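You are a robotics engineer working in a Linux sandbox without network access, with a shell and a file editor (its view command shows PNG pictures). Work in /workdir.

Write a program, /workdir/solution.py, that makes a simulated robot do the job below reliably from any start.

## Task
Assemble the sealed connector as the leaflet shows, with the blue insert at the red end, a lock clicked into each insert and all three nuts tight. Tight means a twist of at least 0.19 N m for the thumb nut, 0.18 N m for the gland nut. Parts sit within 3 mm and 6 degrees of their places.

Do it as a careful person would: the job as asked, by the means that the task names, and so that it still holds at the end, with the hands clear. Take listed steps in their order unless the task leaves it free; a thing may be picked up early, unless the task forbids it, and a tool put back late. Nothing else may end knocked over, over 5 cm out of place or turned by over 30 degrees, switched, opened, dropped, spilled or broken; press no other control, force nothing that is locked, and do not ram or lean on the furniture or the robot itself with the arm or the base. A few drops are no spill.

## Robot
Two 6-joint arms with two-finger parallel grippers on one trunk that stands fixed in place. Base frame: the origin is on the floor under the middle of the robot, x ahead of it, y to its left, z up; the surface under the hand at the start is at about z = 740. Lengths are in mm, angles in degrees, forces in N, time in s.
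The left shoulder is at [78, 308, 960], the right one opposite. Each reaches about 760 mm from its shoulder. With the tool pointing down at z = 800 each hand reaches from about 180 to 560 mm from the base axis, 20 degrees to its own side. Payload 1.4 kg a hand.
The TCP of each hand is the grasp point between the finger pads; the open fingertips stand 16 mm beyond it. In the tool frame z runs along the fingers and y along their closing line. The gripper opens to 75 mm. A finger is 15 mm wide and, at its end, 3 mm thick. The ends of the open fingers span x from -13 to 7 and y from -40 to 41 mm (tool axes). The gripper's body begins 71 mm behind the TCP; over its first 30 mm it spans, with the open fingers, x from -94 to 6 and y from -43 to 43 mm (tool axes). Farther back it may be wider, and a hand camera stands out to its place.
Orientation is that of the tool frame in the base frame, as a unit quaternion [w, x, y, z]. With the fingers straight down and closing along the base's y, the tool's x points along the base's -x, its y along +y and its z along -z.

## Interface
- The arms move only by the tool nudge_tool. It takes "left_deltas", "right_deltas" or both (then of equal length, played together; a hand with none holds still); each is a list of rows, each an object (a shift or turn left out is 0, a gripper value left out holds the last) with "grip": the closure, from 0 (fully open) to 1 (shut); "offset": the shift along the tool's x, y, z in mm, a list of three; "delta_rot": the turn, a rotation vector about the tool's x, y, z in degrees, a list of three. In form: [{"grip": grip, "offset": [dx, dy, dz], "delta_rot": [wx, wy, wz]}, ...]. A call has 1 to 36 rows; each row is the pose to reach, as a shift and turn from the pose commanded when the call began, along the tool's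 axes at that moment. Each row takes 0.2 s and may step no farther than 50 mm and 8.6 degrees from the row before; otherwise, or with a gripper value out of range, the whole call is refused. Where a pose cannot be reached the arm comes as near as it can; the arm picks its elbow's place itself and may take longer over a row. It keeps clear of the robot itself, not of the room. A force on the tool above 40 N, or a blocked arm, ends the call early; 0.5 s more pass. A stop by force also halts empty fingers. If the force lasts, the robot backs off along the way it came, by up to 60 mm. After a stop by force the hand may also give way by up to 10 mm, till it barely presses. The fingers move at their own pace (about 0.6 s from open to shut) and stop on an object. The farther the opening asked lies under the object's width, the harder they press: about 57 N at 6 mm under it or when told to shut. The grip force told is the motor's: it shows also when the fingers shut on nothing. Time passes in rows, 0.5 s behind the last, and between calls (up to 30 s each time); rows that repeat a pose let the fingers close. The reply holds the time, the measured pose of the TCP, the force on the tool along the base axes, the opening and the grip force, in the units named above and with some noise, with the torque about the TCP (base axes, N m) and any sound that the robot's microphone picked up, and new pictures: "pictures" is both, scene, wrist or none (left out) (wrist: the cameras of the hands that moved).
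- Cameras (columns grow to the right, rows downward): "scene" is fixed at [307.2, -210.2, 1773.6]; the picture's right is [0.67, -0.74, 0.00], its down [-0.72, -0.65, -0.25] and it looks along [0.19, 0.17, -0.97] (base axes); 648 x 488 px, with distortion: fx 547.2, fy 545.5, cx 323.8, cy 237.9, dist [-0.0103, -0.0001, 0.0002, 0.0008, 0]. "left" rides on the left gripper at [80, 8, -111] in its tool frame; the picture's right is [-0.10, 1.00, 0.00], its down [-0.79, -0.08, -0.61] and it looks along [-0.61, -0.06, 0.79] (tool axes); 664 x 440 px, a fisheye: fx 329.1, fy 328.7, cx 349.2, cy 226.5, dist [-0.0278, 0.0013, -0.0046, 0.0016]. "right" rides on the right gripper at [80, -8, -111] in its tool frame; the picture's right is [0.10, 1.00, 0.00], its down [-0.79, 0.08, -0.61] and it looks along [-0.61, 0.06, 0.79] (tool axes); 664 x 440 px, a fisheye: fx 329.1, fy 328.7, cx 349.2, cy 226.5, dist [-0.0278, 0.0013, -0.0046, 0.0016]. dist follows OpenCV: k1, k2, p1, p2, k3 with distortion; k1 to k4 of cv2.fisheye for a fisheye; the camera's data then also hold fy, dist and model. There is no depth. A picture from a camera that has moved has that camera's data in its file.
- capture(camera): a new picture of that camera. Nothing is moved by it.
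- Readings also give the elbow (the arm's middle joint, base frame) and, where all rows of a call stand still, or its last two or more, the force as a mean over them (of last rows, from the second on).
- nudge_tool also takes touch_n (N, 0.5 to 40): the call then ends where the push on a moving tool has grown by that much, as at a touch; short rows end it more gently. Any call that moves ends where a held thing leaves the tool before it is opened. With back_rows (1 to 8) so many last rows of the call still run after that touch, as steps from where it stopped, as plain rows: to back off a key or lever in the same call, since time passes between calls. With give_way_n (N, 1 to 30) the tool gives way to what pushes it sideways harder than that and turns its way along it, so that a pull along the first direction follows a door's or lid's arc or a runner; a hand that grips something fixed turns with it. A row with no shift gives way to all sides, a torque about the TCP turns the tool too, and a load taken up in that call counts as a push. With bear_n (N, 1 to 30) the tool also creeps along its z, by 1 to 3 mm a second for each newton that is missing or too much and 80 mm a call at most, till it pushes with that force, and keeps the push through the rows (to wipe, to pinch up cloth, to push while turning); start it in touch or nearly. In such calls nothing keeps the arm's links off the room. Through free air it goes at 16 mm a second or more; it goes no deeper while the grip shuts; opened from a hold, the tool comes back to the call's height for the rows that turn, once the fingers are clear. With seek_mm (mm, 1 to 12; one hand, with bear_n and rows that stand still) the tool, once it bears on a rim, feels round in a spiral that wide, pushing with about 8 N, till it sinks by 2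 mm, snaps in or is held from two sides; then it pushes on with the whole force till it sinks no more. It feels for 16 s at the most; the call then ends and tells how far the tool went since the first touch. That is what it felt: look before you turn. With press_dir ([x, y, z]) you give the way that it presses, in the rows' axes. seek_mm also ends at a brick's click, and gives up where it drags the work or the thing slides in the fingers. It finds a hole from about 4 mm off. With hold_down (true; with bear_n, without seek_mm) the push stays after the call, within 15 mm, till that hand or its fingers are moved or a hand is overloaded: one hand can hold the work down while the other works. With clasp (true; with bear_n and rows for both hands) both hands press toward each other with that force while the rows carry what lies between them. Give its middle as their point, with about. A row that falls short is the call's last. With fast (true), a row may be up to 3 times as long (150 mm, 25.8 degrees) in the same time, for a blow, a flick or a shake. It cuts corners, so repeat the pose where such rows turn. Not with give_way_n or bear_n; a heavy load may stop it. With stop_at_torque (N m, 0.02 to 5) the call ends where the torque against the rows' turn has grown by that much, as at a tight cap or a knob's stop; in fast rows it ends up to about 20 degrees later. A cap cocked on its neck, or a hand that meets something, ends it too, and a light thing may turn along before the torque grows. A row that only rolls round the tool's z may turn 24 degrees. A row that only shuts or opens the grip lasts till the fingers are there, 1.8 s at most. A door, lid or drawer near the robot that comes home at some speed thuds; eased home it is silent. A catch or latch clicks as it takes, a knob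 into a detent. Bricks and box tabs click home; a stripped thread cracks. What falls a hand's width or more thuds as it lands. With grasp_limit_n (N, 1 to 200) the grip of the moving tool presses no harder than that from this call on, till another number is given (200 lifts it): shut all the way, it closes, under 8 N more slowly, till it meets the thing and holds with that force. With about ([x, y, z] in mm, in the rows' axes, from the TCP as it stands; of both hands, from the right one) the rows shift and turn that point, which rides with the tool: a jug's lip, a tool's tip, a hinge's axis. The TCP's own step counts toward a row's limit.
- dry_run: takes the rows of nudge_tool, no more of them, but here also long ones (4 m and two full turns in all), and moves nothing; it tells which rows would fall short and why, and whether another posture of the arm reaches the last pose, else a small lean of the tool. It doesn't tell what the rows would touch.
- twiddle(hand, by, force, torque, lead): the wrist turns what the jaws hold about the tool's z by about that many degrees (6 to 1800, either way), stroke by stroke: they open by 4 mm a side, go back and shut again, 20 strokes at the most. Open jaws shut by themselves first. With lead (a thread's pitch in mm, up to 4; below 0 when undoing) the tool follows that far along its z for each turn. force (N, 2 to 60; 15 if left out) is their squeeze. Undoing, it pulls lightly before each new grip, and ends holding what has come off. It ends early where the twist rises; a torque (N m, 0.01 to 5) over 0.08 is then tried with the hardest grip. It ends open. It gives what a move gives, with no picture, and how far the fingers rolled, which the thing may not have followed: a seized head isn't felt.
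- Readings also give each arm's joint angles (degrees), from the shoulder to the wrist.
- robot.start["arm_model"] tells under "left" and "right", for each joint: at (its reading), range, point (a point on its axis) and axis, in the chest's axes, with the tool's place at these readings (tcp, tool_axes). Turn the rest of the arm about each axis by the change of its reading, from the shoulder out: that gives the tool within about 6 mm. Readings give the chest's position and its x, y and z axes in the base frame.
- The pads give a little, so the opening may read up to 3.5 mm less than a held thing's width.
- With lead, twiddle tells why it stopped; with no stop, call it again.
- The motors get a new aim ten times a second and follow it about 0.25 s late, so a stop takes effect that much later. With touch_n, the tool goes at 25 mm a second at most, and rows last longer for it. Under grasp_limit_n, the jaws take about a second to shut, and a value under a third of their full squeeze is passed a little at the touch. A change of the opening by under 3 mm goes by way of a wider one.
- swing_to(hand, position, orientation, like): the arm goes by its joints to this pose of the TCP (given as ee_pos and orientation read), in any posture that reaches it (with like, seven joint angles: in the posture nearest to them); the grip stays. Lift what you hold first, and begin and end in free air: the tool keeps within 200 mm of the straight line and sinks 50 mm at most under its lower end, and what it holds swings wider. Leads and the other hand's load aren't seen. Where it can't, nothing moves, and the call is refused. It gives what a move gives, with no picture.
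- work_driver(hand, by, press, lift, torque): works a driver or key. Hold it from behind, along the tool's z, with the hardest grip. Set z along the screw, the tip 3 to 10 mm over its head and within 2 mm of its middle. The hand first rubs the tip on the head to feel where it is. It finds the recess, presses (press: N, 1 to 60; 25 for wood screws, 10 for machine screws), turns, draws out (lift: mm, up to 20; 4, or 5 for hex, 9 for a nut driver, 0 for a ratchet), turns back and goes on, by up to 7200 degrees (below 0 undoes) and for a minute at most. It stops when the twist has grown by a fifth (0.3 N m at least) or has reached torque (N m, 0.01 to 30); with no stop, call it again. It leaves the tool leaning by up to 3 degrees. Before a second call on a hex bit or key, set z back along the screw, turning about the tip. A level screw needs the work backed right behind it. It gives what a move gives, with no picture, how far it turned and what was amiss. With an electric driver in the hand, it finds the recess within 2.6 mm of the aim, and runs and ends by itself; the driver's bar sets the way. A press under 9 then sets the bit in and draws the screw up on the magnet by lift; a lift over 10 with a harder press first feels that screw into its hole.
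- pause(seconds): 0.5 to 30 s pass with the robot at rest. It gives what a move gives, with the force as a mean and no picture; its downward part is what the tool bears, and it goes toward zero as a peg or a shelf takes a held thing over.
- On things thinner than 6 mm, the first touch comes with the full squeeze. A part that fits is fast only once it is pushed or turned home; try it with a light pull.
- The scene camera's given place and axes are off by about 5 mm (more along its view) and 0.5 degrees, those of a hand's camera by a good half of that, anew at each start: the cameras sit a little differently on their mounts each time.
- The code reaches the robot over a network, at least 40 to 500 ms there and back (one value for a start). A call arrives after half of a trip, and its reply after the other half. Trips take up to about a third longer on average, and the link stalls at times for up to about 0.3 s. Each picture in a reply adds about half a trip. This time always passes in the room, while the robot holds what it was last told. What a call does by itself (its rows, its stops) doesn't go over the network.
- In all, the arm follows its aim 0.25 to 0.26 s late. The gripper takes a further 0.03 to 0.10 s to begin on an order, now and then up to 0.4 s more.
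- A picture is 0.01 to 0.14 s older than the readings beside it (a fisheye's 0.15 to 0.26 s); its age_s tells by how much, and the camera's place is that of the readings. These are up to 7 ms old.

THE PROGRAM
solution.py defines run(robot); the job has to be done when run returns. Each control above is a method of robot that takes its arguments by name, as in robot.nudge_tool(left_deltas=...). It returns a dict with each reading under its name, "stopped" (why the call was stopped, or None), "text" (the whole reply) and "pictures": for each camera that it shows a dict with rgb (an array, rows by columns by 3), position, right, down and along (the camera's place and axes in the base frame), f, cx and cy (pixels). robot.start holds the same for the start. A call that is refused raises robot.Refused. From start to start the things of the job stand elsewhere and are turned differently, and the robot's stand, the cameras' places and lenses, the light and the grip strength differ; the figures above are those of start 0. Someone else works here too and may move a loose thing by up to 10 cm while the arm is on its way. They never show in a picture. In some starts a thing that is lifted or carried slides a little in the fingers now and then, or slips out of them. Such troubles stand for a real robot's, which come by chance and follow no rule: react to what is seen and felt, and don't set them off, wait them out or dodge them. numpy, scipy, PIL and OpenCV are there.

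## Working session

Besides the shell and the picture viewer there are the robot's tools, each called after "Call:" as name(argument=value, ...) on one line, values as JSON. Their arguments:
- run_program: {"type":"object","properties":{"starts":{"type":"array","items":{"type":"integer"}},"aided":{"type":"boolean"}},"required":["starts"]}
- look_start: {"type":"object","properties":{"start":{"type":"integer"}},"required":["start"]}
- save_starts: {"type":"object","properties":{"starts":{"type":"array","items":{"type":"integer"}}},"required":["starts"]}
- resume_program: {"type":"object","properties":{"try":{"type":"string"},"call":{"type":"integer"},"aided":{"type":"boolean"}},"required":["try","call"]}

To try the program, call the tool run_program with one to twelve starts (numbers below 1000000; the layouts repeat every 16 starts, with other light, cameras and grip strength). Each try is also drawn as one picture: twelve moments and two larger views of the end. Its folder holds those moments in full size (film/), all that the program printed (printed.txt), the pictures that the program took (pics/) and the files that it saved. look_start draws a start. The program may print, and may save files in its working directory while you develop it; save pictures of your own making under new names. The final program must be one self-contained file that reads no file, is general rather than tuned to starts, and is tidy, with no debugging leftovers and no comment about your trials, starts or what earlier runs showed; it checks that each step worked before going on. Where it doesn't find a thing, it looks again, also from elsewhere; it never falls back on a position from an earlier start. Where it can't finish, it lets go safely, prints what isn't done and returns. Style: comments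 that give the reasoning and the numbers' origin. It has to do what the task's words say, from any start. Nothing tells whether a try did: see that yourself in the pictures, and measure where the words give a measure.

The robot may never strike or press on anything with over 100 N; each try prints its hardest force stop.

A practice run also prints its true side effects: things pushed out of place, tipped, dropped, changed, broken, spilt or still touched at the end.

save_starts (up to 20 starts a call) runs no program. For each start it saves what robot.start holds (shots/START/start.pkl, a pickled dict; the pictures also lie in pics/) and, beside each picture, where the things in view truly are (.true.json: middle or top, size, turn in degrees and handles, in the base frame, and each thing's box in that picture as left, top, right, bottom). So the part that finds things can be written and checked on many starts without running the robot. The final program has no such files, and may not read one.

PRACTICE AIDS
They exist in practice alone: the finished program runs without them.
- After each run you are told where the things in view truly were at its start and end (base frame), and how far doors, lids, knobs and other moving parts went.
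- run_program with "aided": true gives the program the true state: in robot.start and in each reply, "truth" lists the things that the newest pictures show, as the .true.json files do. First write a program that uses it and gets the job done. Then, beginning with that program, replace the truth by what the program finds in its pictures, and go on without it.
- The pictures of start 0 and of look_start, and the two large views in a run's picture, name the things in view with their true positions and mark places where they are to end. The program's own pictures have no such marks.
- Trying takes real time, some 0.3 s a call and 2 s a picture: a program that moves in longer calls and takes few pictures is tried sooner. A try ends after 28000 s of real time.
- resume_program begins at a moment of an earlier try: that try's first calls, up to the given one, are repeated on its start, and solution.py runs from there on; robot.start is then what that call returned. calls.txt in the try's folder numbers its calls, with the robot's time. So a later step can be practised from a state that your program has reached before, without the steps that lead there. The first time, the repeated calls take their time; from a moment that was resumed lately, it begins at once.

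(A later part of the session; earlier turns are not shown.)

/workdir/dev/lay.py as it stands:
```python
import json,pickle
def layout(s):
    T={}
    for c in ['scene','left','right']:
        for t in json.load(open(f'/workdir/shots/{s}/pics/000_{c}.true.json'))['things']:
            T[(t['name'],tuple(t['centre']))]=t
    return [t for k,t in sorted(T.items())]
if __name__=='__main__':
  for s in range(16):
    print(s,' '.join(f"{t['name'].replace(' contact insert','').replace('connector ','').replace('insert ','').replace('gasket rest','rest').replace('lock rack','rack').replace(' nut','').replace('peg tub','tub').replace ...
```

```bash
cd /workdir; cat src/h_plan.py src/z_dbg.py dev/build.py dev/H.py dev/mk.sh dev/lg.sh dev/show.py
```

```text
# ---------------------------------------------------------------- planning
FINGER_SKIN = {side: np.vstack([shape.corners, Shape(shape.solids[:1]).skin(4), Shape(shape.solids[1:]).skin(10)])
               for side, shape in FINGER.items()}
PALM_SKIN = (PALM + CAMERA).skin(12)
HOVER = 45.0   # from this far above a grip the camera sees the whole part past the fingers


def hand_skin(opening):
    return np.vstack([skin + [0, side * opening / 2, 0] for side, skin in FINGER_SKIN.items()] + [PALM_SKIN])


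class Part:
    def __init__(self, kind, pose):
        self.kind, self.pose = kind, pose

    @property
    def shape(self):
        return self.kind.shape.at(self.pose)


class Relief:
    """How high things stand over the table, on a grid. Nothing overhangs, so whatever is clear
    of the relief can also be reached from straight above."""

    CORNER, CELL, SIZE = np.array([120.0, -560.0]), 2.0, (400, 560)
    MARGINS = (2, 4, 8, 14)

    def __init__(self, shapes=(), height=None):
        self.height = np.zeros(self.SIZE, np.float32) if height is None else height.copy()
        solids = [corners for shape in shapes for _, corners in shape.solids]
        for corners in solids:
            layer = np.zeros_like(self.height)
            outline = cv2.convexHull((self.cells(corners)[:, ::-1] * 16).astype(np.int32))
            cv2.fillConvexPoly(layer, outline, float(corners[:, 2].max() - TABLE), shift=4)
            self.height = np.maximum(self.height, layer)
        discs = [cv2.getStructuringElement(cv2.MORPH_ELLIPSE, (margin + 1,) * 2) for margin in self.MARGINS]
        self.grown = np.stack([cv2.dilate(self.height, disc) for disc in discs], -1)

    def cells(self, points):
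        return (points[..., :2] - self.CORNER) / self.CELL

    def depth(self, points, headroom=0.0):
        """How deep the points dip into the relief when that is widened by each of the margins."""
        i, j = np.clip(self.cells(points).round().astype(int), 0, np.array(self.SIZE) - 1).T
        top = self.grown[i, j]
        return np.maximum((top > 0) * (top + headroom + TABLE - points[:, 2:]), 0).max(0)


class Grip:
    """A way to hold a part: the tool's pose in the part's frame."""

    def __init__(self, pose, width, pitch, rank):
        self.pose, self.width, self.pitch, self.rank = pose, width, pitch, rank
        self.opening = min(FULL_OPENING, width + 14)   # 7 mm a side: twice what a close look errs by
        self.skin = hand_skin(self.opening)


def grips(part):
    """The ways to take a part as it lies: from above, with the closing line about level."""
    kind, tips = part.kind, FINGER[1].corners
    for rank, (yaw, width, pad) in enumerate(kind.holds):
        for flip, pitch in itertools.product((0, 180), range(-180, 180, 5)):
            G = shift(*pad) @ frame(downward(yaw + flip, pitch)) @ shift(*-PAD)
            T = part.pose @ G
            if T[2, 2] > -0.49 or abs(T[2, 1]) > 0.4:
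                continue
            if abs(pitch) <= 60:
                G = raised(G, max(0, kind.floor - apply(G, tips)[:, 2].min()))
            T = part.pose @ G
            G = inv(part.pose) @ raised(T, max(0, TABLE + 0.7 - apply(T, tips)[:, 2].min()))
            if kind.shape.distance(apply(G, PALM_SKIN)).min() > 4:
                yield Grip(G, width, pitch, rank)


def strain(arm, T, lift):
    """What it costs an arm to come down to T from lift above it; infinite where it can't."""
    slack = min(arm.slack(T), arm.slack(raised(T, lift)))
    if slack < 4 or apply(T, CAMERA.corners)[:, 2].min() < TABLE + 8:
        return math.inf
    return 25 / slack + ((180 - lean(T)) / 30) ** 2
import pickle, time, traceback, os
_out = open('out.txt', 'w') if not os.environ.get('OFFLINE') else None
_t0 = time.time(); _views = []; _calls = [0]
np.set_printoptions(suppress=True, linewidth=200)
def log(*a):
    print(f'[{_calls[0]}]', *a, file=_out, flush=True)
_plain = ('_ee_pos', '_orientation', '_wrist_force', '_ft_torque', '_grip_width', '_gripper_force', '_joint angles', '_elbow', 'chest ', 'time_s', 'mean force', 'joints allow')
def extra(r):
    return ' | '.join(l[:330] for l in r['text'].split('\n') if not any(k in l.split(':')[0] for k in _plain))
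def keep(view, arm):
    d = dict(view.data); d['rgb'] = cv2.imencode('.png', d['rgb'])[1]
    log('view', len(_views))
    _views.append(1)
    with open('views.pkl', 'ab') as f:
        pickle.dump(dict(data=d, side=arm.side, reading=arm.reading, opening=arm.opening, errors=arm.errors.copy(), mount=arm.mount.copy(), truth=arm.robot.truth, call=_calls[0]), f)
class Spy:
    def __init__(s, r):
        s.r = r; s.start = r.start; s.Refused = r.Refused; s.truth = r.start.get('truth')
        pickle.dump(r.start, open('start.pkl', 'wb'))
    def __getattr__(s, n):
        def f(**k):
            _calls[0] += 1
            r = getattr(s.r, n)(**k)
            s.truth = r.get('truth', s.truth)
            return r
        return f
import sys,glob,re
# build.py [final|dbg] [extra files...] : joins src/*.py into solution.py
mode=sys.argv[1]; extra=sys.argv[2:]
files=sorted(f for f in glob.glob('/workdir/src/*.py') if not f.endswith('z_dbg.py'))
txt=''.join(open(f).read() for f in files)
if mode=='final':
    txt=''.join(l for l in txt.splitlines(True) if not l.rstrip().endswith('# DBG'))
else:
    txt+='\n'+open('/workdir/src/z_dbg.py').read()
for f in extra: txt+='\n'+open(f).read()
open('/workdir/dev/S.py' if mode=='lib' else '/workdir/solution.py','w').write(txt)
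import os,sys,pickle,glob,time,subprocess
os.environ['OFFLINE']='1'
subprocess.run([sys.executable,'/workdir/dev/build.py','lib'])
sys.path.insert(0,'/workdir/dev')
import S
from S import *
class Fake:
    def __init__(s,start): s.start=start; s.truth=start.get('truth')
def records(run):
    f=open(f'/workdir/runs/{run}/views.pkl','rb')
    while True:
        try: yield pickle.load(f)
        except EOFError: return
def load(run,only=None,calibrated=False):
    robot=Fake(pickle.load(open(f'/workdir/runs/{run}/start.pkl','rb')))
    arms={s:Arm(robot,s) for s in('left','right')}; views=[]
    for i,v in enumerate(records(run)):
        if only is not None and i not in only: views.append(None); continue
        a=arms[v['side']]; a.reading=v['reading']; a.opening=v['opening']
        if calibrated: a.correct(v['errors']); a.mount=v['mount']
        d=dict(v['data']); d['rgb']=cv2.imdecode(d['rgb'],1)
        w=View(d,a); w.truth=v['truth']; w.call=v['call']; w.rec=v; views.append(w)
    return robot,arms,views
def tpose(t):
    return frame(rot(0,0,t['yaw']),[*t['centre'][:2],t['foot_top_z'][0]])
def overlay(view,items,scale=3,pad=25,box=None):
    """items: (shape,pose) ; crop round them"""
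    U=[]
    for shape,pose in items:
        p,_=shape.edges(apply(inv(pose),view.eye)); U.append(view.project(apply(pose,p)))
    A=np.vstack(U) if U else None
    x0,y0,x1,y1=box or (*np.maximum(A.min(0)-pad,0).astype(int),*np.minimum(A.max(0)+pad,view.size).astype(int))
    im=view.data['rgb'][y0:y1,x0:x1,::-1]
    if im.size==0: return np.zeros((10,10,3),np.uint8)
    im=cv2.resize(im,None,fx=scale,fy=scale,interpolation=cv2.INTER_CUBIC)
    for k,uv in enumerate(U):
        for u in (uv-[x0,y0]+.5)*scale-.5: cv2.circle(im,tuple((u*16).astype(int)),12,[(0,255,0),(255,0,255),(255,255,0)][k%3],-1,cv2.LINE_AA,4)
    return im
def sheet(ims,out='/tmp/a.png',width=1900):
    rows=[[]]
    for i in ims:
        i=i[:,:width]
        if sum(j.shape[1]+4 for j in rows[-1])+i.shape[1]>width: rows.append([])
        rows[-1].append(i)
    H=sum(max(j.shape[0] for j in r)+4 for r in rows if r); M=np.zeros((H,max(sum(j.shape[1]+4 for j in r) for r in rows),3),np.uint8); y=0
    for r in rows:
        if not r: continue
        x=0
        for j in r: M[y:y+j.shape[0],x:x+j.shape[1]]=j; x+=j.shape[1]+4
        y+=max(j.shape[0] for j in r)+4
    cv2.imwrite(out,M)
RUNS=[f'005_start{s}' for s in (0,1,2,3,4,5,6,9,12,13,14,15)]
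def dims(make,g,obs,its=6,fixed=(),prior=1.0,verbose=True):
    """obs: list of dict(views,pose,spread,prior,margin); joint fit of shape numbers"""
    keys=[k for k in g if k not in fixed]
    for it in range(its):
        A=np.zeros((len(keys),)*2);b=np.zeros(len(keys)); sh=make(g); sc=[]
        alt=[make({**g,k:g[k]+.003}) for k in keys]
        for o in obs:
            f=Fit(o['views'],sh,o['pose'],o['spread'],prior=o['prior'],windows=(3,2,1.5) if it else (5,3.5,2.5,2),margin=o.get('margin',1.0)); o['pose']=P=f.pose; sc.append(f.score); o['score']=f.score
            if f.score<o.get('least',.4): continue
            Jp=[];Jg=[];M=[];W=[]; c=apply(P,f.pivot)
            for v in o['views']:
                eye=apply(inv(P),v.eye); E=lambda s:Shape((),s.points,s.tangents,s.rounds).edges(eye)
                p,t=E(sh); vis=~sh.hides(p,eye); p=apply(P,p); vis&=v.shows(p) if o.get('margin',1) else True
                if not vis.any(): continue
                uv,n=v.normals(p,t@P[:3,:3].T); w=3 if it<its-2 else 2; m,con=v.find_edges(uv,n,w)
                sl=np.stack([((v.project(p+.05*a)-uv)*n).sum(1)/.05 for a in np.eye(3)],1)
                Jp.append(np.c_[sl,np.radians(np.cross(p-c,sl))])
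                Jg.append(np.stack([((apply(P,q)-p)*sl).sum(1)/.003 if len(q:=E(s)[0])==len(p) else 0*m for s in alt],1))
                M.append(m);W.append(vis*np.clip(con/FAINT-.8,0,1)/(1+(m/(.3*w))**2))
            Jp,Jg,M,W=np.vstack(Jp),np.vstack(Jg),np.concatenate(M),np.concatenate(W)
            St=np.diag(1/np.array(o['spread'],float)**2); back=np.r_[apply(o['prior'],f.pivot)-c,rotvec(o['prior'][:3,:3]@P[:3,:3].T)]
            Hpp=Jp.T@(Jp*W[:,None])+St;Hpg=Jp.T@(Jg*W[:,None]);K=np.linalg.solve(Hpp,Hpg)
            A+=Jg.T@(Jg*W[:,None])-Hpg.T@K;b+=Jg.T@(W*M)-K.T@(Jp.T@(W*M)+St@back)
        x=np.linalg.solve(A+prior*np.eye(len(keys)),b)
        for k,d in zip(keys,x): g[k]+=float(d)
        if verbose and it in(0,its-2,its-1): print({k:round(x,2) for k,x in g.items()},'score',np.round(np.percentile(sc,[10,50,90]),2))
    return g
#!/bin/bash
# mk.sh exp.py [state file]
cd /workdir
if [ -n "$2" ]; then echo "STATE='$(cat $2)'" > /tmp/state.py; else echo "STATE=None" > /tmp/state.py; fi
python3 dev/build.py dbg dev/x0.py /tmp/state.py $1
#!/bin/bash
# lg.sh run pattern
grep -E "$2" /workdir/runs/$1*/out.txt | sed -E "s/'press_dir': \[[^]]*\]//; s/'size': [^]]*\], //g; s/'name': //g; s/'centre': //g; s/'foot_top_z': //g; s/  +/ /g; s/\[ /[/g" | cut -c1-${3:-220}
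import sys
from H import *
# show.py run scale box|- idx...
run,scale,box=sys.argv[1],float(sys.argv[2]),sys.argv[3]
idx=[int(i) for i in sys.argv[4:]]
ims=[]
for i,v in enumerate(records(run)):
    if i in idx:
        im=cv2.imdecode(v['data']['rgb'],1)[:,:,::-1]
        if box!='-': x0,y0,x1,y1=map(int,box.split(',')); im=im[y0:y1,x0:x1]
        im=cv2.resize(im,None,fx=scale,fy=scale,interpolation=cv2.INTER_CUBIC); cv2.putText(im,str(i),(3,14),0,.5,(0,255,255),1); ims.append(im)
sheet(ims,width=1600)
```

```bash
cd /workdir; cat dev/x0.py dev/x7.py dev/x11.py dev/x12.py
```

```text
NAMES={'connector shell':SHELL,'insert lock':LOCK,'gasket':GASKET,'connector hood':HOOD,'thumb nut':THUMB_NUT,'gland nut':GLAND_NUT}
NAMES.update({k.name.replace(' ',' contact '):k for k in INSERTS})
def tpose(t): return frame(rot(0,0,t['yaw']),[*t['centre'][:2],t['foot_top_z'][0]])
def coarse(v,shape,P,w=40):
    gx=cv2.Sobel(v.image,cv2.CV_32F,1,0)/8;gy=cv2.Sobel(v.image,cv2.CV_32F,0,1)/8
    p,t=shape.edges(apply(inv(P),v.eye));p=apply(P,p);uv,n=v.normals(p[::2],t[::2]@P[:3,:3].T);H,W=gx.shape[:2]
    gx=np.pad(gx,((w,w),(w,w),(0,0)));gy=np.pad(gy,((w,w),(w,w),(0,0)));Sc=np.zeros((2*w+1,2*w+1),np.float32)
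    for (u,q),nn in zip(np.round(uv).astype(int),n):
        if 0<=u<W and 0<=q<H:
            a=gx[q:q+2*w+1,u:u+2*w+1];b=gy[q:q+2*w+1,u:u+2*w+1]
            Sc+=np.minimum(np.linalg.norm(a*nn[0]+b*nn[1],axis=2),6)-np.minimum(np.linalg.norm(a*nn[1]-b*nn[0],axis=2),6)
    Sc=cv2.GaussianBlur(Sc,(0,0),1);out=[]
    for _ in range(4):
        j,i=np.unravel_index(Sc.argmax(),Sc.shape);Sc[max(j-6,0):j+7,max(i-6,0):i+7]=-1e9
        c=v.project(P[:3,3]);a=v.rays(c);b=v.rays(c+[i-w,j-w]);k=np.cross(a,b)
        out.append(shift(*v.eye)@frame(rot(np.degrees(k)))@shift(*-v.eye)@P)
    return out
def tw(T): return np.r_[T[:3,3],rotvec(T)].round(1)
class X:
    def __init__(s,robot,state=None):
        if state:
            import base64,zlib
            st=pickle.loads(zlib.decompress(base64.b64decode(state)))
            robot.start={**st['start'],**{k:v for k,v in robot.start.items() if k!='pictures'}}
        s.robot=robot=Spy(robot); s.arms=[Arm(robot,k) for k in('left','right')]; s.L,s.R=s.arms; s.assembly=SHELL.shape; s.parts=[]; s.clutter=[]
        if state:
            for a,(e,m) in zip(s.arms,st['arms']): a.correct(e); a.mount=m
            K={k.name:k for k in NAMES.values()}
            s.parts=[Part(K[n],P) for n,P in st['parts']]; s.shell=Part(SHELL,st['shell']); s.clutter=st['clutter']; s.fitted=[]
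            for n,P in st['fitted']: s.add(K[n],P)
            _calls[0]=st['call']
        else: s.fitted=[]
    def add(s,k,P): s.fitted.append((k.name,P)); s.assembly=s.assembly+k.shape.at(P)
    def save(s,name):
        import base64,zlib
        st=dict(s.robot.start); st['pictures']={k:{a:b for a,b in d.items() if a!='rgb'} for k,d in st['pictures'].items()}
        d=dict(start=st,arms=[(a.errors,a.mount) for a in s.arms],parts=[(p.kind.name,p.pose) for p in s.parts],shell=s.shell.pose,clutter=s.clutter,fitted=s.fitted,call=_calls[0])
        open(f'state_{name}.txt','w').write(base64.b64encode(zlib.compress(pickle.dumps(d))).decode()); log('SAVED',name)
    def relief(s,but=None):
        return Relief([p.shape for p in s.parts if p is not but]+([s.assembly.at(s.shell.pose)] if but is not s.shell else [])+[block(a/2,b/2,0,c).at(P) for (a,b,c),P in s.clutter])
    def travel(s,a,T,load=None,but=None,**k):
        pts=hand_skin(k.get('opening') or a.opening)
        if load is not None: pts=np.vstack([pts,load.skin(8)])
        rel=s.relief(but)
        def up(P,h):
            P=raised(P,max(0,TABLE+h-apply(P,pts)[:,2].min()))
            while a.slack(P)<2: P=shift(*(a.base-P[:3,3])*[.01,.01,0])@P
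            return P
        for h in(30,55,80,115):
            A,B=up(a.pose,h),up(T,h)
            if all(rel.depth(apply(P,pts),28)[3]==0 and apply(P,pts)[:,2].min()>TABLE+10 for P in a.arc(A,B,15)): break
        a.aim=a.reading
        return a.follow(a.arc(a.pose,A,25)+[A]+a.arc(A,B)+[B]+a.arc(B,T,25),**k)
    def park(s,a): s.travel(a,frame(downward(0),(270,-a.sign*430,985)))
    def survey(s):
        views=[];T={}
        def cam(a,R,eye): return frame(R,np.array(eye)-R@a.mount[:3,3])
        def shot(a,P):
            a.aim=a.reading; a.follow(a.arc(a.pose,P),look=True,opening=75); views.append(a.picture())
            for t in s.robot.truth: T[t['name'],tuple(t['centre'])]=t
        for t in s.robot.truth: T[t['name'],tuple(t['centre'])]=t
        P=tpose([t for t in T.values() if t['name']=='connector shell'][0]); c=P[:3,3]
        for a in s.arms: a.follow(a.arc(a.pose,frame(downward(0),(270,-a.sign*430,985))))
        for a in s.arms:
            shot(a,cam(a,downward(0,-4),(310,-a.sign*140,1040))); shot(a,cam(a,downward(0,10),(410,-a.sign*130,1010)))
            az=math.degrees(math.atan2(*(c-a.base)[1::-1]))
            for yaw,pitch in((-50,10),(0,0),(50,10),(0,30)):
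                for d in range(210,330,10):
                    R=rot(0,0,az)@rot(0,-pitch-(d-210)/5,0)@downward(yaw); Q=cam(a,R,c-R@np.array([-.45,0,.89])*d)
                    if a.slack(Q)>6 and apply(Q,hand_skin(75))[:,2].min()>850: shot(a,Q); break
            a.follow(a.arc(a.pose,frame(downward(0),(270,-a.sign*430,985))))
            log('mount',find_mount(a,[v for v in views if v.arm is a]))
        spot=Spot(P,np.array([1,1,.2,.1,.1,.2]));SS=[]
        for v in views:
            if not v.shows(P[None,:3,3])[0]: continue
            f=max((Fit([v],SHELL.shape,Q,[20,20,20,4,4,4],windows=(8,5,3.5,2.5,2,1.5)) for Q in coarse(v,SHELL.shape,P)),key=lambda f:f.score)
            if f.score>.55 and f.seen>150: SS.append(Sighting(v,spot,f))
        calibrate(s.arms,SS); log(len(SS),[a.errors.round(1) for a in s.arms])
        s.shell=Part(SHELL,spot.pose)
        for t in T.values():
            k=NAMES.get(t['name'])
            if k is None: s.clutter.append((t['size'],tpose(t)))
            elif k is not SHELL: s.parts.append(Part(k,tpose(t)))
        log([(p.kind.name,p.pose[:3,3]) for p in s.parts])
    def near(s,part):
        T=[t for t in s.robot.truth if NAMES.get(t['name']) is part.kind]
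        return min(T,key=lambda t:norm(np.array(t['centre'][:2])-part.pose[:2,3])) if T else None
    def take(s,part,seat=None,site=None,arms=None,ok=lambda g:True,**close):
        for attempt in range(3):
            rel=s.relief(part);best=[]
            for g in grips(part):
                if not ok(g): continue
                T=part.pose@g.pose; c=g.rank*.3+rel.depth(apply(T,g.skin))@[2,.3,.05,.02]
                for t in part.kind.turns if len(part.kind.turns)<3 else (0,):
                    if seat is not None and s.assembly.distance(apply(seat@turn(0,0,t)@g.pose,hand_skin(g.width+1))).min()<.3: continue
                    E=(s.shell.pose@seat if seat is not None else site)@turn(0,0,t)
                    for a in arms or s.arms: best.append((c+strain(a,T,HOVER)+strain(a,E@g.pose,75),len(best),a,g,t))
            c,_,a,g,t=min(best); log('TAKE',part.kind.name,a.side,round(c,1),g.pitch,g.width,t)
            if c==math.inf: raise Setback('no grip')
            for b in s.arms:
                if b is not a and abs(b.pose[1,3])<400: s.park(b)
            s.travel(a,raised(part.pose@g.pose,HOVER),opening=g.opening,look=True); v=a.picture(); tr=s.near(part)
            if tr and norm(np.array(tr['centre'][:2])-part.pose[:2,3])>8 and part is not s.shell: log('MOVED',tr); part.pose=tpose(tr); continue
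            shape=s.assembly if part is s.shell else part.kind.shape
            tilt=8 if part.kind is GASKET else .5
            f=locate(v,shape,part.pose,[4,4,3 if tilt<1 else 8,tilt,tilt,3])
            log('fit',round(f.score,2),f.seen,tw(f.pose),'was',tw(part.pose),f.doubt.round(2))
            part.pose=f.pose; break
        T=part.pose@g.pose
        a.line(raised(T,25)); a.line(T,pace=10); a.stay(1,opening=0,**close); a.stay(2)
        held=inv(a.pose)@part.pose
        a.line(raised(a.pose,30),pace=15,look=True); v=a.picture()
        return a,s.inhand(a,v,part,held),t
    def inhand(s,a,v,part,held):
        shape=s.assembly if part is s.shell else part.kind.shape
        f=locate(v,shape,v.hand@held,[2,1,2,1,3,1],axes=v.hand[:3,:3])
        new=inv(v.hand)@f.pose; log('inhand',round(f.score,2),f.seen,'shift',(apply(new,f.pivot)-apply(held,f.pivot)).round(2),rotvec(new@inv(held)).round(1),'y',apply(new,f.pivot)[1].round(2),f.doubt.round(2)); return new
    def see_shell(s,a,v,load):
        f=locate(v,s.assembly,s.shell.pose,[4,4,3,.7,.7,1.5],others=load); log('shell',round(f.score,2),f.seen,tw(f.pose),f.doubt.round(2)); s.shell.pose=f.pose
    def align(s,a,part,held,seat):
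        """seat: pose in shell frame to be reached in free air"""
        s.travel(a,raised(s.shell.pose@seat@inv(held),20),load=part.kind.shape.at(held),but=part,look=True)
        for i in range(4):
            v=a.picture(); held=s.inhand(a,v,part,held); s.see_shell(a,v,part.kind.shape.at(v.hand@held))
            e=untwist(inv(s.shell.pose@seat)@v.hand@held); log('OFF',e.round(2))
            if i and norm(e[:2])<.5 and abs(e[5])<.7: break
            a.line(s.shell.pose@seat@inv(held),pace=10,rest=1,look=i<3)
        return held
    def where(s,a,held): log('REL',untwist(inv(s.shell.pose)@a.pose@held).round(2))
    def press(s,a,n,rows=5,**k): a.stay(rows,bear_n=n,press_dir=(a.reading[:3,:3].T@[0,0,-1]).tolist(),**k)
    def release(s,a,part,width,lift=35):
        a.stay(1,opening=min(75,width+10)); a.line(raised(a.pose,lift),pace=15,look=True); v=a.picture(); log('TRUTH',s.near(part),s.near(s.shell)); return v
    def move_shell(s,site):
        a,held,t=s.take(s.shell,site=site,arms=[s.R])
        s.travel(a,raised(site,8)@inv(held),load=s.assembly.at(held),but=s.shell); a.line(raised(site,8)@inv(held)); a.line(raised(site,-3)@inv(held),pace=3)
        s.shell.pose=site; v=s.release(a,s.shell,a.opening,75); s.see_shell(a,v,Shape())
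    def find(s,kind): return min((p for p in s.parts if p.kind is kind),key=lambda p:p.pose[0,3])
    def put(s,p,site,**k):
        a,held,t=s.take(p,site=site,**k); site=site@turn(0,0,t)
        s.travel(a,raised(site,8)@inv(held),load=p.kind.shape.at(held),but=p); a.line(raised(site,8)@inv(held)); a.line(raised(site,-2)@inv(held),pace=3)
        p.pose=site; s.release(a,p,a.opening)
    def measure(s,a,p,held):
        v=a.picture(); held=s.inhand(a,v,p,held); s.see_shell(a,v,p.kind.shape.at(v.hand@held)); return held,untwist(inv(s.shell.pose)@v.hand@held)
def corner_path(hx,hy,sx,sy,ty,tx,m,o,dips):
    """poses of the peg in the hole's frame (origin at rim)"""
    c=np.array([sx*hx,sy*hy,0.]); s=np.array([sx,sy,0.])
    def P(off,z,k): return shift(*(c+s*off+[0,0,z]))@turn(-sy*tx*k,sx*ty*k,0)@shift(*-c)
    return P
def plug(x,p,hole,hx,hy,ty,tx,mx,my,depth,force):
    seat=raised(hole,-depth)
    a,held,t=x.take(p,seat,ok=lambda g:g.width>=24 and abs(g.pitch)<=45); t=turn(0,0,t)
    H=lambda Q:x.shell.pose@hole@Q@t@inv(held)
    def mk(sx,sy):
        c=np.array([sx*hx,sy*hy,0.])
        return lambda ox,oy,z,k: shift(*(c+[sx*ox,sy*oy,z]))@turn(-sy*tx*k,sx*ty*k,0)@shift(*-c)
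    opts=[(strain(a,H(mk(sx,sy)(0,0,0,1)),25),sx,sy) for sx in((1,) if hx>5 else (1,-1)) for sy in(1,-1)]; c,sx,sy=min(opts); P=mk(sx,sy); log('corner',opts)
    def show(tag,new=False):
        nonlocal held
        h,e=x.measure(a,p,held); Q=inv(hole)@twist(e)@inv(t); log('ST',tag,(apply(Q,[sx*hx,sy*hy,0])-[sx*hx,sy*hy,0]).round(1),rotvec(Q).round(1),a.force.round(1),x.shell.pose[:2,3].round(1),extra(a.reply))
        if new: held=h
    x.travel(a,raised(H(P(-mx,-my,2,1)),18),load=p.kind.shape.at(held),but=p,look=True); show('high',True)
    for i in range(2): a.line(H(P(-mx,-my,2.5,1)),pace=8,rest=1,look=True); show('above',True)
    a.line(H(P(-mx,-my,1.5,1)))
    a.follow([H(P(-mx,-my,z,1)) for z in(0,-2,-4,-6)],look=True); show('down')
    a.follow([H(P(-mx+(mx+2.5)*u,-my+(my+2.5)*u,-7,1)) for u in(.25,.5,.75,1)],look=True); show('slid')
    a.follow([H(P(2.5,2.5,-7-2*(1-k),k)) for k in(.8,.6,.4)]+[H(P(2,2,-9-2*(1-k),k)) for k in(.2,0,0)]+[H(P(o,o,z,0)) for o,z in((1,-11),(0,-11))],look=True); show('in')
    z=-11
    while a.force[2]<force and z>-50:
        z-=3; a.follow([H(P(0,0,z,0))]*2); log('PUSH',z,untwist(inv(x.shell.pose@hole)@a.pose@held@inv(t))[:5].round(1),a.force.round(1),extra(a.reply))
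    a.follow([H(P(0,0,-depth-1,0))]*2)
    x.release(a,p,a.opening,30); x.parts.remove(p); x.add(p.kind,seat)
def settle(a,T,times=2,**k):
    q=a.joints(T)[0]; back=np.array([1,-1,-1,1,1.2,1.5])
    for i in range(times):
        a.aim=a.reading; B=a.place_of(q+back)
        a.follow(a.arc(a.pose,B,15)+[B,a.place_of(q+back/2),T,T],**(k if i==times-1 else {}))
def wiggle(a,T,k,turns=2):
    out=a.pose[:3,3]-a.base; out[2]=0; out/=norm(out); tang=np.cross([0,0,1],out); rows=[]
    for i in range(8*turns):
        u=turns*k+(i+1)/8; c=T[:3,3]
        rows.append(shift(*(c+out*(.6+.4*u)*math.cos(math.tau*u)+tang*(1+1.*u)*math.sin(math.tau*u)))@turn(0,0,min(2,.6*u)*math.sin(math.tau*u*1.5))@shift(*-c)@T)
    return rows+[T]*2
def ease(a,H,rel,z,end,step=3):
    """H(z): hand pose; returns reached z"""
    k=0
    while True:
        now=rel()[2,3]
        if now<z+2.3 or a.force[2]<2:
            if z<=end: return now
            to=max(end,z-(step if z>58 or z<end+12 else 12)); a.follow([H((z+to)/2),H(to),H(to)]); z=to; k=0; log('ST down',z,tw(rel()),a.force.round(1),extra(a.reply))
        elif now<end+4.5: return now
        else:
            if k==4: raise Setback('stuck')
            z=now-3; a.follow(wiggle(a,H(z),k)); k+=1; log('ST wiggle',k,tw(rel()),a.force.round(1))
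def lower(x,p,seat,top,ok=lambda g:abs(g.pitch)<=15):
    a,held,t=x.take(p,seat,arms=[x.R],ok=ok); t=turn(0,0,t)
    H=lambda z,ox=0,oy=0,yaw=0:x.shell.pose@shift(ox,oy,z-seat[2,3])@seat@turn(0,0,yaw)@t@inv(held)
    def show(tag,new=False):
        nonlocal held
        h,e=x.measure(a,p,held); Q=inv(shift(*seat[:2,3],0))@twist(e)@inv(t); log('ST',tag,tw(Q),a.force.round(1),tw(x.shell.pose),extra(a.reply))
        if new: held=h
        return Q
    rel=lambda:inv(shift(*seat[:2,3],0))@inv(x.shell.pose)@a.pose@held@inv(t)
    if p.kind is HOOD:
        for side in(1,-1):
            x.travel(a,H(top+20,0,side*65),load=p.kind.shape.at(held),but=p,look=True); show('side',True)
        x.travel(a,H(top+20),load=p.kind.shape.at(held),but=p)
    else: x.travel(a,H(top+14),load=p.kind.shape.at(held),but=p,look=True); show('high',True)
    settle(a,H(top+4),look=True); log('ST settled',tw(rel())); show('above',p.kind is not HOOD) if p.kind is not HOOD else 0
    settle(a,H(top+4),1); log('ST settled',tw(rel()))
    ease(a,H,rel,top+4,seat[2,3]-2)
    a.follow([H(seat[2,3])]*2)
    x.release(a,p,a.opening,90 if p.kind is GASKET else 50); x.parts.remove(p); x.add(p.kind,seat); x.save(p.kind.name)
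def run(robot):
    x=X(robot,STATE)
    lower(x,x.find(GASKET),shift(0,0,DECK),STUD_TOP)
    lower(x,x.find(HOOD),shift(0,0,DECK+4.55),STUD_TOP,ok=lambda g:abs(g.pitch)<=30 and g.width>40)
def screw(x,a,kind,seat,z,grip_z,force,tight=True):
    N=lambda S,z:S@shift(seat[0,3],seat[1,3],z)
    G=lambda q:turn(0,0,q)@shift(0,0,grip_z+16)@frame(downward(0))
    q0=min(range(0,360,2),key=lambda q:abs(a.joints(N(x.shell.pose,z)@G(q))[0][5]+80))
    qs=[q0,q0-84,q0-168]; W=kind.size[0]+14
    log('ST rolls',[(a.joints(N(x.shell.pose,z)@G(q))[0].round(),round(a.slack(N(x.shell.pose,z)@G(q)))) for q in qs])
    def see():
        nonlocal z
        v=a.picture(); f=locate(v,x.assembly,x.shell.pose,[4,4,3,.7,.7,2],others=kind.shape.at(N(x.shell.pose,z))); x.shell.pose=f.pose
        g=locate(v,kind.shape,N(f.pose,z),[.3,.3,2,.2,.2,.1],axes=f.pose[:3,:3]); e=apply(inv(N(f.pose,0)),g.pose[:3,3]); z=e[2]
        t=x.near(Part(kind,g.pose)); log('ST see',round(f.score,2),f.seen,tw(f.pose),round(g.score,2),e.round(1),t and (t['yaw'],t['foot_top_z'][0]),x.near(x.shell) and (x.near(x.shell)['centre'][:2],x.near(x.shell)['yaw'])); return f.pose
    a.line(raised(a.pose,25),opening=W); S=[]
    for q in qs[::-1]:
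        a.aim=a.reading; a.follow(a.arc(a.pose,N(x.shell.pose,z+14)@G(q)),opening=W,look=True); S.insert(0,see())
    D=[untwist(inv(N(S[0],z))@N(s,z)) for s in S]; C=np.polyfit([0,.5,1],D,2); log('ST D',np.round(D,1).tolist())
    H=lambda u,dz:N(x.shell.pose,z)@twist(np.polyval(C,u) if 0 else C[0]*u*u+C[1]*u+C[2])@shift(0,0,dz)@G(q0-168*u)
    tq=lambda:a.reply['right_ft_torque'][2]
    a.line(H(0,0),pace=7); over=4
    for stroke in range(16):
        a.line(H(0,0),opening=W); a.follow([H(0,0)],opening=0); assert a.opening>15; a.follow([H(0,-over/2),H(0,-over),H(0,-over)])
        for i in range(3):
            if a.force[2]>force-3: break
            over+=(force-a.force[2])/3; a.follow([H(0,-over)]*2)
        f0,t0=a.force.round(1),tq()
        whole=a.send([H(u,-over-.47*u) for u in np.linspace(0,1,22)[1:]],stop_at_torque=.15)
        u=(q0-heading(inv(N(x.shell.pose,z))@a.pose@inv(G(0))))%360/168
        log('ST stroke',stroke,round(over,1),f0,t0,'->',a.force.round(1),tq(),round(u,2),a.opening,extra(a.reply))
        if not whole:
            if not tight: return
            for i in range(14):
                if i==0:
                    a.aim=a.reading; a.follow([H(u,-over)]*2)
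                    while a.force[2]<26: over+=2; a.follow([H(u,-over)]*2)
                u+=5/168; a.follow([H(u,-over)]*2); log('ST tight',round(u*168),round((q0-heading(inv(N(x.shell.pose,z))@a.pose@inv(G(0))))%360,1),a.force.round(1),tq(),extra(a.reply))
                if abs(tq())>.75: break
            u=(q0-heading(inv(N(x.shell.pose,z))@a.pose@inv(G(0))))%360/168
        a.follow([H(u,0)]*2); a.follow([H(u,0)],opening=W)
        a.send([H(w,0) for w in np.linspace(u,0,12)[1:]]+[H(0,0)],fast=True,look=True); see()
        if not whole: return

def nut(x,p,seat,top,end):
    a,held,t=x.take(p,seat,arms=[x.R],ok=lambda g:g.pitch==0)
    H=lambda z,ox=0,oy=0:x.shell.pose@shift(ox,oy,z-seat[2,3])@seat@yaw@inv(held)
    best=[]
    for q in range(0,360,10):
        yaw=turn(0,0,q); best.append((abs(a.joints(H(top))[0][5]+80)+1000*(a.slack(H(top+20))<3),q))
    yaw=turn(0,0,min(best)[1]); log('ST yaw',min(best))
    def show(tag,new=False):
        nonlocal held
        h,e=x.measure(a,p,held); Q=inv(shift(*seat[:2,3],0))@twist(e)@inv(yaw); log('ST',tag,tw(Q),a.force.round(1),tw(x.shell.pose),extra(a.reply))
        if new: held=h
    rel=lambda:inv(shift(*seat[:2,3],0))@inv(x.shell.pose)@a.pose@held@inv(yaw)
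    x.travel(a,H(top+20),load=p.kind.shape.at(held),but=p,look=True); show('high',True)
    settle(a,H(top+4),look=True); show('above',True); settle(a,H(top+4),1)
    try: ease(a,H,rel,top+4,end)
    except Setback: pass
    show('on'); z=rel()[2,3]; x.save('gland')
    a.follow([H(z)]*2); a.stay(1,opening=p.kind.size[0]+14); return z
def run(robot):
    x=X(robot,STATE); seat=shift(0,0,66)
    z=nut(x,x.find(GLAND_NUT),seat,77.5,62)
    screw(x,x.R,GLAND_NUT,seat,z,3.5,15)
def give(a,F):
    out=a.pose[:3,3]-a.base; out[2]=0; r=norm(out); out/=r; tang=np.cross([0,0,1],out)
    return .6*out*(out@F)+2.5*(r/480)**2*tang*(tang@F)
def plug2(x,p,hole,hx,hy,nose,ty,tx,mx,my,dip,depth,force,arms,ok,trials):
    seat=raised(hole,-depth)
    a,held,t=x.take(p,seat,arms=arms,ok=ok); t=turn(0,0,t); E=np.eye(4)
    H=lambda Q:x.shell.pose@hole@E@Q@t@inv(held)
    def mk(sx,sy):
        c=np.array([sx*hx,sy*hy,nose])
        def P(ox,oy,z,kx,ky,fx=0,fy=0):
            R=x.shell.pose[:3,:3]; d=R.T@give(a,R@[sx*fx,sy*fy,0])
            return shift(*(d+[sx*(hx+ox),sy*(hy+oy),z]))@turn(-sy*tx*ky,0,0)@turn(0,sx*ty*kx,0)@shift(*-c)
        return P
    out=apply(inv(x.shell.pose),a.base); 
    opts=[(round(strain(a,H(mk(sx,sy)(0,0,0,1,1)),25)+.5*(sx*out[0]+sy*out[1])/norm(out)+99*(x.assembly.distance(apply(inv(x.shell.pose)@H(mk(sx,sy)(0,0,-dip,1,1)),np.vstack([hand_skin(a.opening+1),apply(held,p.kind.shape.skin(4)[p.kind.shape.skin(4)[:,2]>12])]))).min()<1),1),sx,sy) for sx in(1,-1) for sy in(1,-1)]; c,sx,sy=min(opts); P=mk(sx,sy); log('ST corner',opts)
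    def rel():
        Q=inv(x.shell.pose@hole)@a.pose@held@inv(t); return f'{(apply(Q,[sx*hx,sy*hy,nose])-[sx*hx,sy*hy,0]).round(1)} {rotvec(Q).round(1)} {a.force.round(1)}'
    zz=lambda:(inv(x.shell.pose@hole)@a.pose@held)[2,3]+nose
    x.travel(a,raised(H(P(-mx,-my,3,1,1)),15),load=p.kind.shape.at(held),but=p,look=True); held,_=x.measure(a,p,held)
    for off in trials:
        E=np.eye(4); settle(a,H(P(-mx,-my,5,1,1)),look=True); h,_=x.measure(a,p,held); held=h
        E=shift(off[0],off[1],0)@turn(0,0,off[2]); settle(a,H(P(-mx,-my,4,1,1)),1); L=[rel()]
        a.follow([H(P(-mx,-my,z,1,1)) for z in np.linspace(4,-dip,5)[1:]]); L.append(rel())
        a.follow([H(P(-mx+(mx+7)*u,-my+(my+7)*u,-dip,1,1)) for u in np.r_[np.linspace(0,1,8)[1:],1]]); L.append(rel())
        a.follow([H(P(9-2*k,7,-dip-1+k,k,1)) for k in(.8,.6,.4,.2,0,-.12)]); L.append(rel())
        a.follow([H(P(7+2*k,9-2*k,-dip-2+k,-.1,k)) for k in(.8,.6,.4,.2,0,-.15,-.15)]); L.append(rel())
        Q=inv(x.shell.pose@hole@E)@a.pose@held@inv(t); E=E@shift(Q[0,3],Q[1,3],0)
        a.follow([H(P(2,2,-dip-2,0,0)),H(P(0,0,-dip-3,0,0)),H(P(0,0,-dip-3,0,0))]); L.append(rel())
        good=zz()<-dip-1; log('ST',off,good,round(zz(),1),a.force.round(1)); log('DET',*L,sep_:='')
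        if off is not trials[-1]: a.follow([H(P(0,0,z,0,0)) for z in(-3,0,4,8,12)])
    if not good: raise Setback('no')
    z=-dip-3
    while a.force[2]<force and z>-60:
        z-=3; a.follow([H(P(0,0,z,0,0))]*2)
        if z<nose-depth+4: log('PUSH',z,rel(),extra(a.reply))
        if 'click' in extra(a.reply): break
    a.follow([H(P(0,0,zz(),0,0))]*2)
    x.release(a,p,a.opening,30); x.parts.remove(p); x.add(p.kind,seat)
TR=[(1,1,1),(-1,1,-1),(-1,-1,1),(1,-1,-1),(0,0,0)]
def run(robot):
    x=X(robot,STATE)
    plug2(x,x.find(INSERTS[3]),shift(36,0,26),9.42,14.89,2.6,16,12,2,2,4,20,8,[x.R],lambda g:g.width>=24 and abs(g.pitch)<=15,TR); x.save('one')
    plug2(x,x.find(LOCK),shift(36,0,42),2.42,10,2,18,12,1.6,2,2.5,10.5,30,[x.R],lambda g:g.width>=24 and abs(g.pitch)<=15,TR)
```

```bash
cd /workdir; python3 dev/lay.py
```

```text
0 blue(692,17,180) peg(400,330,-10) hood(522,-284,87) shell(583,-84,71) gasket(420,-117,16,t6) rest(393,-100,-102) gland(324,-277,158) green(676,118,74) lock(455,111,5,z7) lock(547,118,5,z7) lock(557,209,-104) lock(637,138,-176,t90) thumb(387,-249,130) thumb(408,-335,-165) white(359,72,-51) yellow(388,28,-97)
1 blue(592,123,-113) hood(518,-129,88) shell(527,37,-164) gasket(333,88,22,t6) rest(353,35,-90) gland(315,-122,-80) green(520,168,81) lock(352,216,29) lock(422,168,99) lock(465,319,168) lock(634,268,60) tub(350,355,-90) thumb(393,-93,-33) thumb(455,-57,-134) white(309,193,179) yellow(374,173,-79)
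2 blue(501,39,-90) hood(542,-286,168) shell(533,-62,0) gasket(366,-119,102,z12) rest(353,-115,-90) gland(323,-269,28) green(550,41,-20) lock(352,58,-90) lock(391,107,0,z7) lock(483,107,0,z7) lock(605,76,-177) tub(350,205,-90) thumb(292,-343,-35) thumb(293,-170,-168) white(326,2,19) yellow(447,49,9)
3 blue(610,99,-80) hood(544,-193,178) shell(537,-47,-149) gasket(488,79,-180) gland(365,-230,-76) green(616,164,37) lock(273,222,34) lock(453,273,89) lock(472,314,22) lock(607,209,-62) rack(460,207,-90) tub(350,305,-90) thumb(342,-148,135) thumb(409,-77,179) white(287,96,84) yellow(489,138,-110)
4 blue(535,55,161) peg(350,430,-10) hood(575,-236,-8) shell(512,-73,60) gasket(369,-118,-91,t13) rest(353,-15,-90) gland(290,-127,-17) green(603,206,96) lock(325,255,95,t90) lock(523,243,-17,t90) lock(531,287,-156) lock(598,155,93) thumb(373,-130,152) thumb(385,-205,180) white(495,148,-9) yellow(502,102,99)
5 blue(582,51,-28) peg(350,480,-10) hood(568,-149,7) shell(529,-42,11) gasket(345,35,-91,z12) rest(345,35,-91) gland(277,-16,-42) green(600,114,163) lock(505,187,-170) lock(505,274,-6,z7) lock(509,120,95) lock(551,269,-6,z7) thumb(336,-206,66) thumb(418,-133,96) white(379,157,-172) yellow(451,165,-3)
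6 blue(509,53,32) peg(350,380,-10) hood(564,-204,19) shell(554,-58,-148) gasket(331,-131,16,t9) rest(351,-74,-92) gland(321,-244,-82) green(570,70,-101) lock(296,76,22) lock(453,239,173) lock(480,106,43) lock(483,157,0,z7) thumb(400,-229,-118) thumb(426,-56,-86) white(353,47,5) yellow(414,86,-62)
7 blue(559,34,-78) peg(350,430,-10) hood(553,-192,-168) shell(480,-15,-90) gasket(294,-8,107,t5) rest(353,-15,-90) gland(291,-241,149) green(554,172,38) lock(290,124,140) lock(440,128,110) lock(440,222,3,z7) lock(630,175,-122) thumb(305,-144,-140) thumb(381,-155,-85) white(531,121,69) yellow(368,108,-13)
8 blue(496,111,-90) peg(350,480,-10) hood(526,-120,28) shell(545,-7,1) gasket(284,66,91) rest(353,35,-90) gland(384,-148,-97) green(513,152,-122) lock(373,144,93) lock(402,201,-144) lock(515,203,-24) lock(626,246,-169) thumb(413,-94,-116) thumb(414,-4,-55) white(411,98,-149) yellow(505,61,-19)
9 blue(451,75,13) hood(551,-193,-16) shell(555,-44,0) gasket(283,-63,-82) rest(353,-15,-90) gland(367,-240,-97) green(635,60,163) lock(386,209,-3,z7) lock(505,305,159) lock(572,29,-152) lock(585,101,-147) rack(455,206,-93) thumb(298,-178,44) thumb(394,-174,86) white(515,105,-18) yellow(448,18,-118)
10 blue(469,110,169) peg(300,430,-10) hood(486,-215,-7) shell(462,-68,-96) gasket(268,161,86) gland(240,-71,-141) green(589,-4,45) lock(335,93,-99) lock(400,79,123) lock(496,159,75) lock(547,110,177) tub(300,305,-90) thumb(310,-144,-113) thumb(368,-188,45) white(238,33,165) yellow(358,-2,-154)
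11 blue(432,88,2) hood(488,-253,1) shell(479,-82,-106) gasket(353,-121,-69,t12) rest(341,-99,-104) gland(283,-261,147) green(524,49,40) lock(300,105,-35) lock(361,54,97) lock(460,231,152) lock(526,96,-60) rack(410,157,-90) thumb(234,-125,169) thumb(244,-202,10) white(239,23,-139) yellow(310,47,172)
12 blue(605,62,-96) hood(566,-239,9) shell(577,-58,-60) gasket(391,-108,54,t15) rest(353,-65,-90) gland(277,-187,-135) green(473,7,18) lock(356,97,-131) lock(515,215,-156) lock(573,208,24) lock(631,105,12) tub(350,255,-90) thumb(325,-287,-123) thumb(443,-278,77) white(377,44,-128) yellow(506,79,-131)
13 blue(614,89,22) hood(615,-122,84) shell(489,25,-93) gasket(339,18,49,t12) rest(353,35,-90) gland(333,-131,166) green(560,31,40) lock(307,217,-123) lock(325,258,-155) lock(383,199,-4) lock(486,313,73) rack(460,257,-90) thumb(410,-75,-124) thumb(454,-178,65) white(325,163,128) yellow(433,205,-82)
14 blue(603,121,9) hood(538,-131,163) shell(533,-23,173) gasket(329,-6,103,t15) rest(355,-70,-92) gland(331,-184,-27) green(535,58,169) lock(371,163,1,z7) lock(417,164,1,z7) lock(556,132,-75) lock(596,56,-5) tub(350,255,-90) thumb(301,-117,171) thumb(471,-249,-36) white(383,111,117) yellow(430,68,-86)
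15 blue(466,78,-111) hood(634,-29,62) shell(487,-56,72) gasket(326,46,16,t6) rest(353,-15,-90) gland(295,-156,27) green(587,90,-19) lock(289,158,-4) lock(367,208,-31) lock(512,195,-2,z7) lock(520,344,134) tub(350,305,-90) thumb(358,-212,176) thumb(373,-121,12) white(342,158,-47) yellow(463,138,40)
```

View /workdir/start0/pics/000_scene.png

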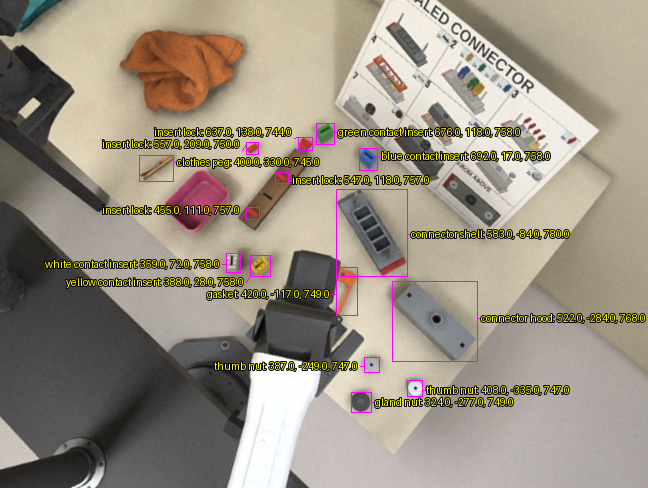

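```bash
cd /workdir; python3 dev/show.py 005_start0 0.78 - 0 1 2 7 8 9; cat dev/c1.py | head -50; ls runs
```

```text
from parts0 import *
import colorsys
cal=pickle.load(open('cal.pkl','rb'))
SH={k:m(g) for k,(m,g) in KIND.items()}
box=lambda x,y,h:block(x,y,0,h)
OT={'gasket rest':box(68,8,10),'lock rack':box(92,20,16),'peg tub':box(55,45,40)}
D={};rng=np.random.default_rng(0);ims=[]
def add(n,v,uv,ref):
    c=lookup(v.image,uv);D.setdefault(n,[]).append(np.c_[c,np.tile(ref,(len(c),1))])
for run in RUNS:
    robot,arms,views=load(run)
    for side,a in arms.items(): a.offsets,a.mount=cal[run,side]
    for i,v in enumerate(views):
        v.place()
        G0=np.c_[rng.uniform(300,660,3000),rng.uniform(-250,350,3000),np.full(3000,740.)];G0=G0[v.shows(G0,margin=3)]
        ref=np.median(lookup(v.image,v.project(G0)),0)
        if i==8: print(run,ref.round(),end='; ')
        far=np.ones(len(G0),bool)
        for t in v.truth:
            P=tpose(t)
            if t['name'] in SH and not t['tilt'] and norm(t['centre']-v.eye)<380:
                sh=SH[t['name']];f=Fit([v],sh,P,[5,5,3,1,1,2],windows=(8,5,3.5,2.5,2,1.5))
                if f.score<.65 or f.seen<40: continue
                C=sh.corners;p=rng.uniform(C.min(0),C.max(0),(400,3));p=apply(f.pose,p[sh.distance(p)<-1.5][:60]);p=p[v.shows(p,margin=3)]
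                if len(p): add(t['name'],v,v.project(p),ref)
            elif t['name'] in OT and i%7>1:
                s=np.array(t['size']);p=apply(P,np.c_[rng.uniform(-.3,.3,(30,2))*s[:2]*[1,.3],np.full(30,s[2]*.7)]);p=p[v.shows(p,margin=3)]
                if len(p): add(t['name'],v,v.project(p),ref)
        add('table',v,v.project(G0[:150]),ref)
print()
M=np.full((900,1800,3),255,np.uint8);cols={'blue':(255,0,0),'green':(0,160,0),'yellow':(0,200,220),'white':(255,200,0),'insert lock':(0,0,255),'gasket':(0,128,255),'connector shell':(90,90,90),'connector hood':(160,120,120),'thumb nut':(255,0,255),'gland nut':(0,0,0),'gasket rest':(30,60,120),'lock rack':(30,90,120),'peg tub':(180,100,255),'table':(150,220,150)}
for n,d in sorted(D.items(),key=lambda x:x[0]!='table'):
    d=np.vstack(d);L=np.log((d[:,:3]+8)/(d[:,3:]+8));a=L[:,0]-L[:,1];b=L[:,2]-L[:,1];l=L.max(1)
    print(f'{n:24s}',len(d),'r',np.percentile(a,[3,20,50,80,97]).round(2),'b',np.percentile(b,[3,20,50,80,97]).round(2),'max',np.percentile(l,[3,20,50,80,97]).round(2))
    col=cols.get(n) or cols[n.split()[0]]
    for x,y,z in list(zip(a,b,l))[::1+len(a)//2500]:
        cv2.circle(M,(int(350+x*280),int(300-y*280)),1,col,-1);cv2.circle(M,(int(1350+y*900),int(200-z*300)),1,col,-1) if abs(y)<.45 and abs(x)<.25 else 0
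cv2.imwrite('/tmp/a.png',cv2.resize(M,None,fx=.8,fy=.8,interpolation=cv2.INTER_AREA))
002_start0
003_start10
003_start11
003_start7
003_start8
004_start10
005_start0
005_start1
005_start12
005_start13
005_start14
005_start15
005_start2
005_start3
005_start4
005_start5
005_start6
005_start9
006_start13
006_start2
006_start4
006_start9
007_start7
008_start7
009_start7
010_start7
011_start7
012_start7
013_start7
014_start7
015_start7
016_start7
017_start7
018_start7
019_start7
020_start7
021_start7
022_start7
```

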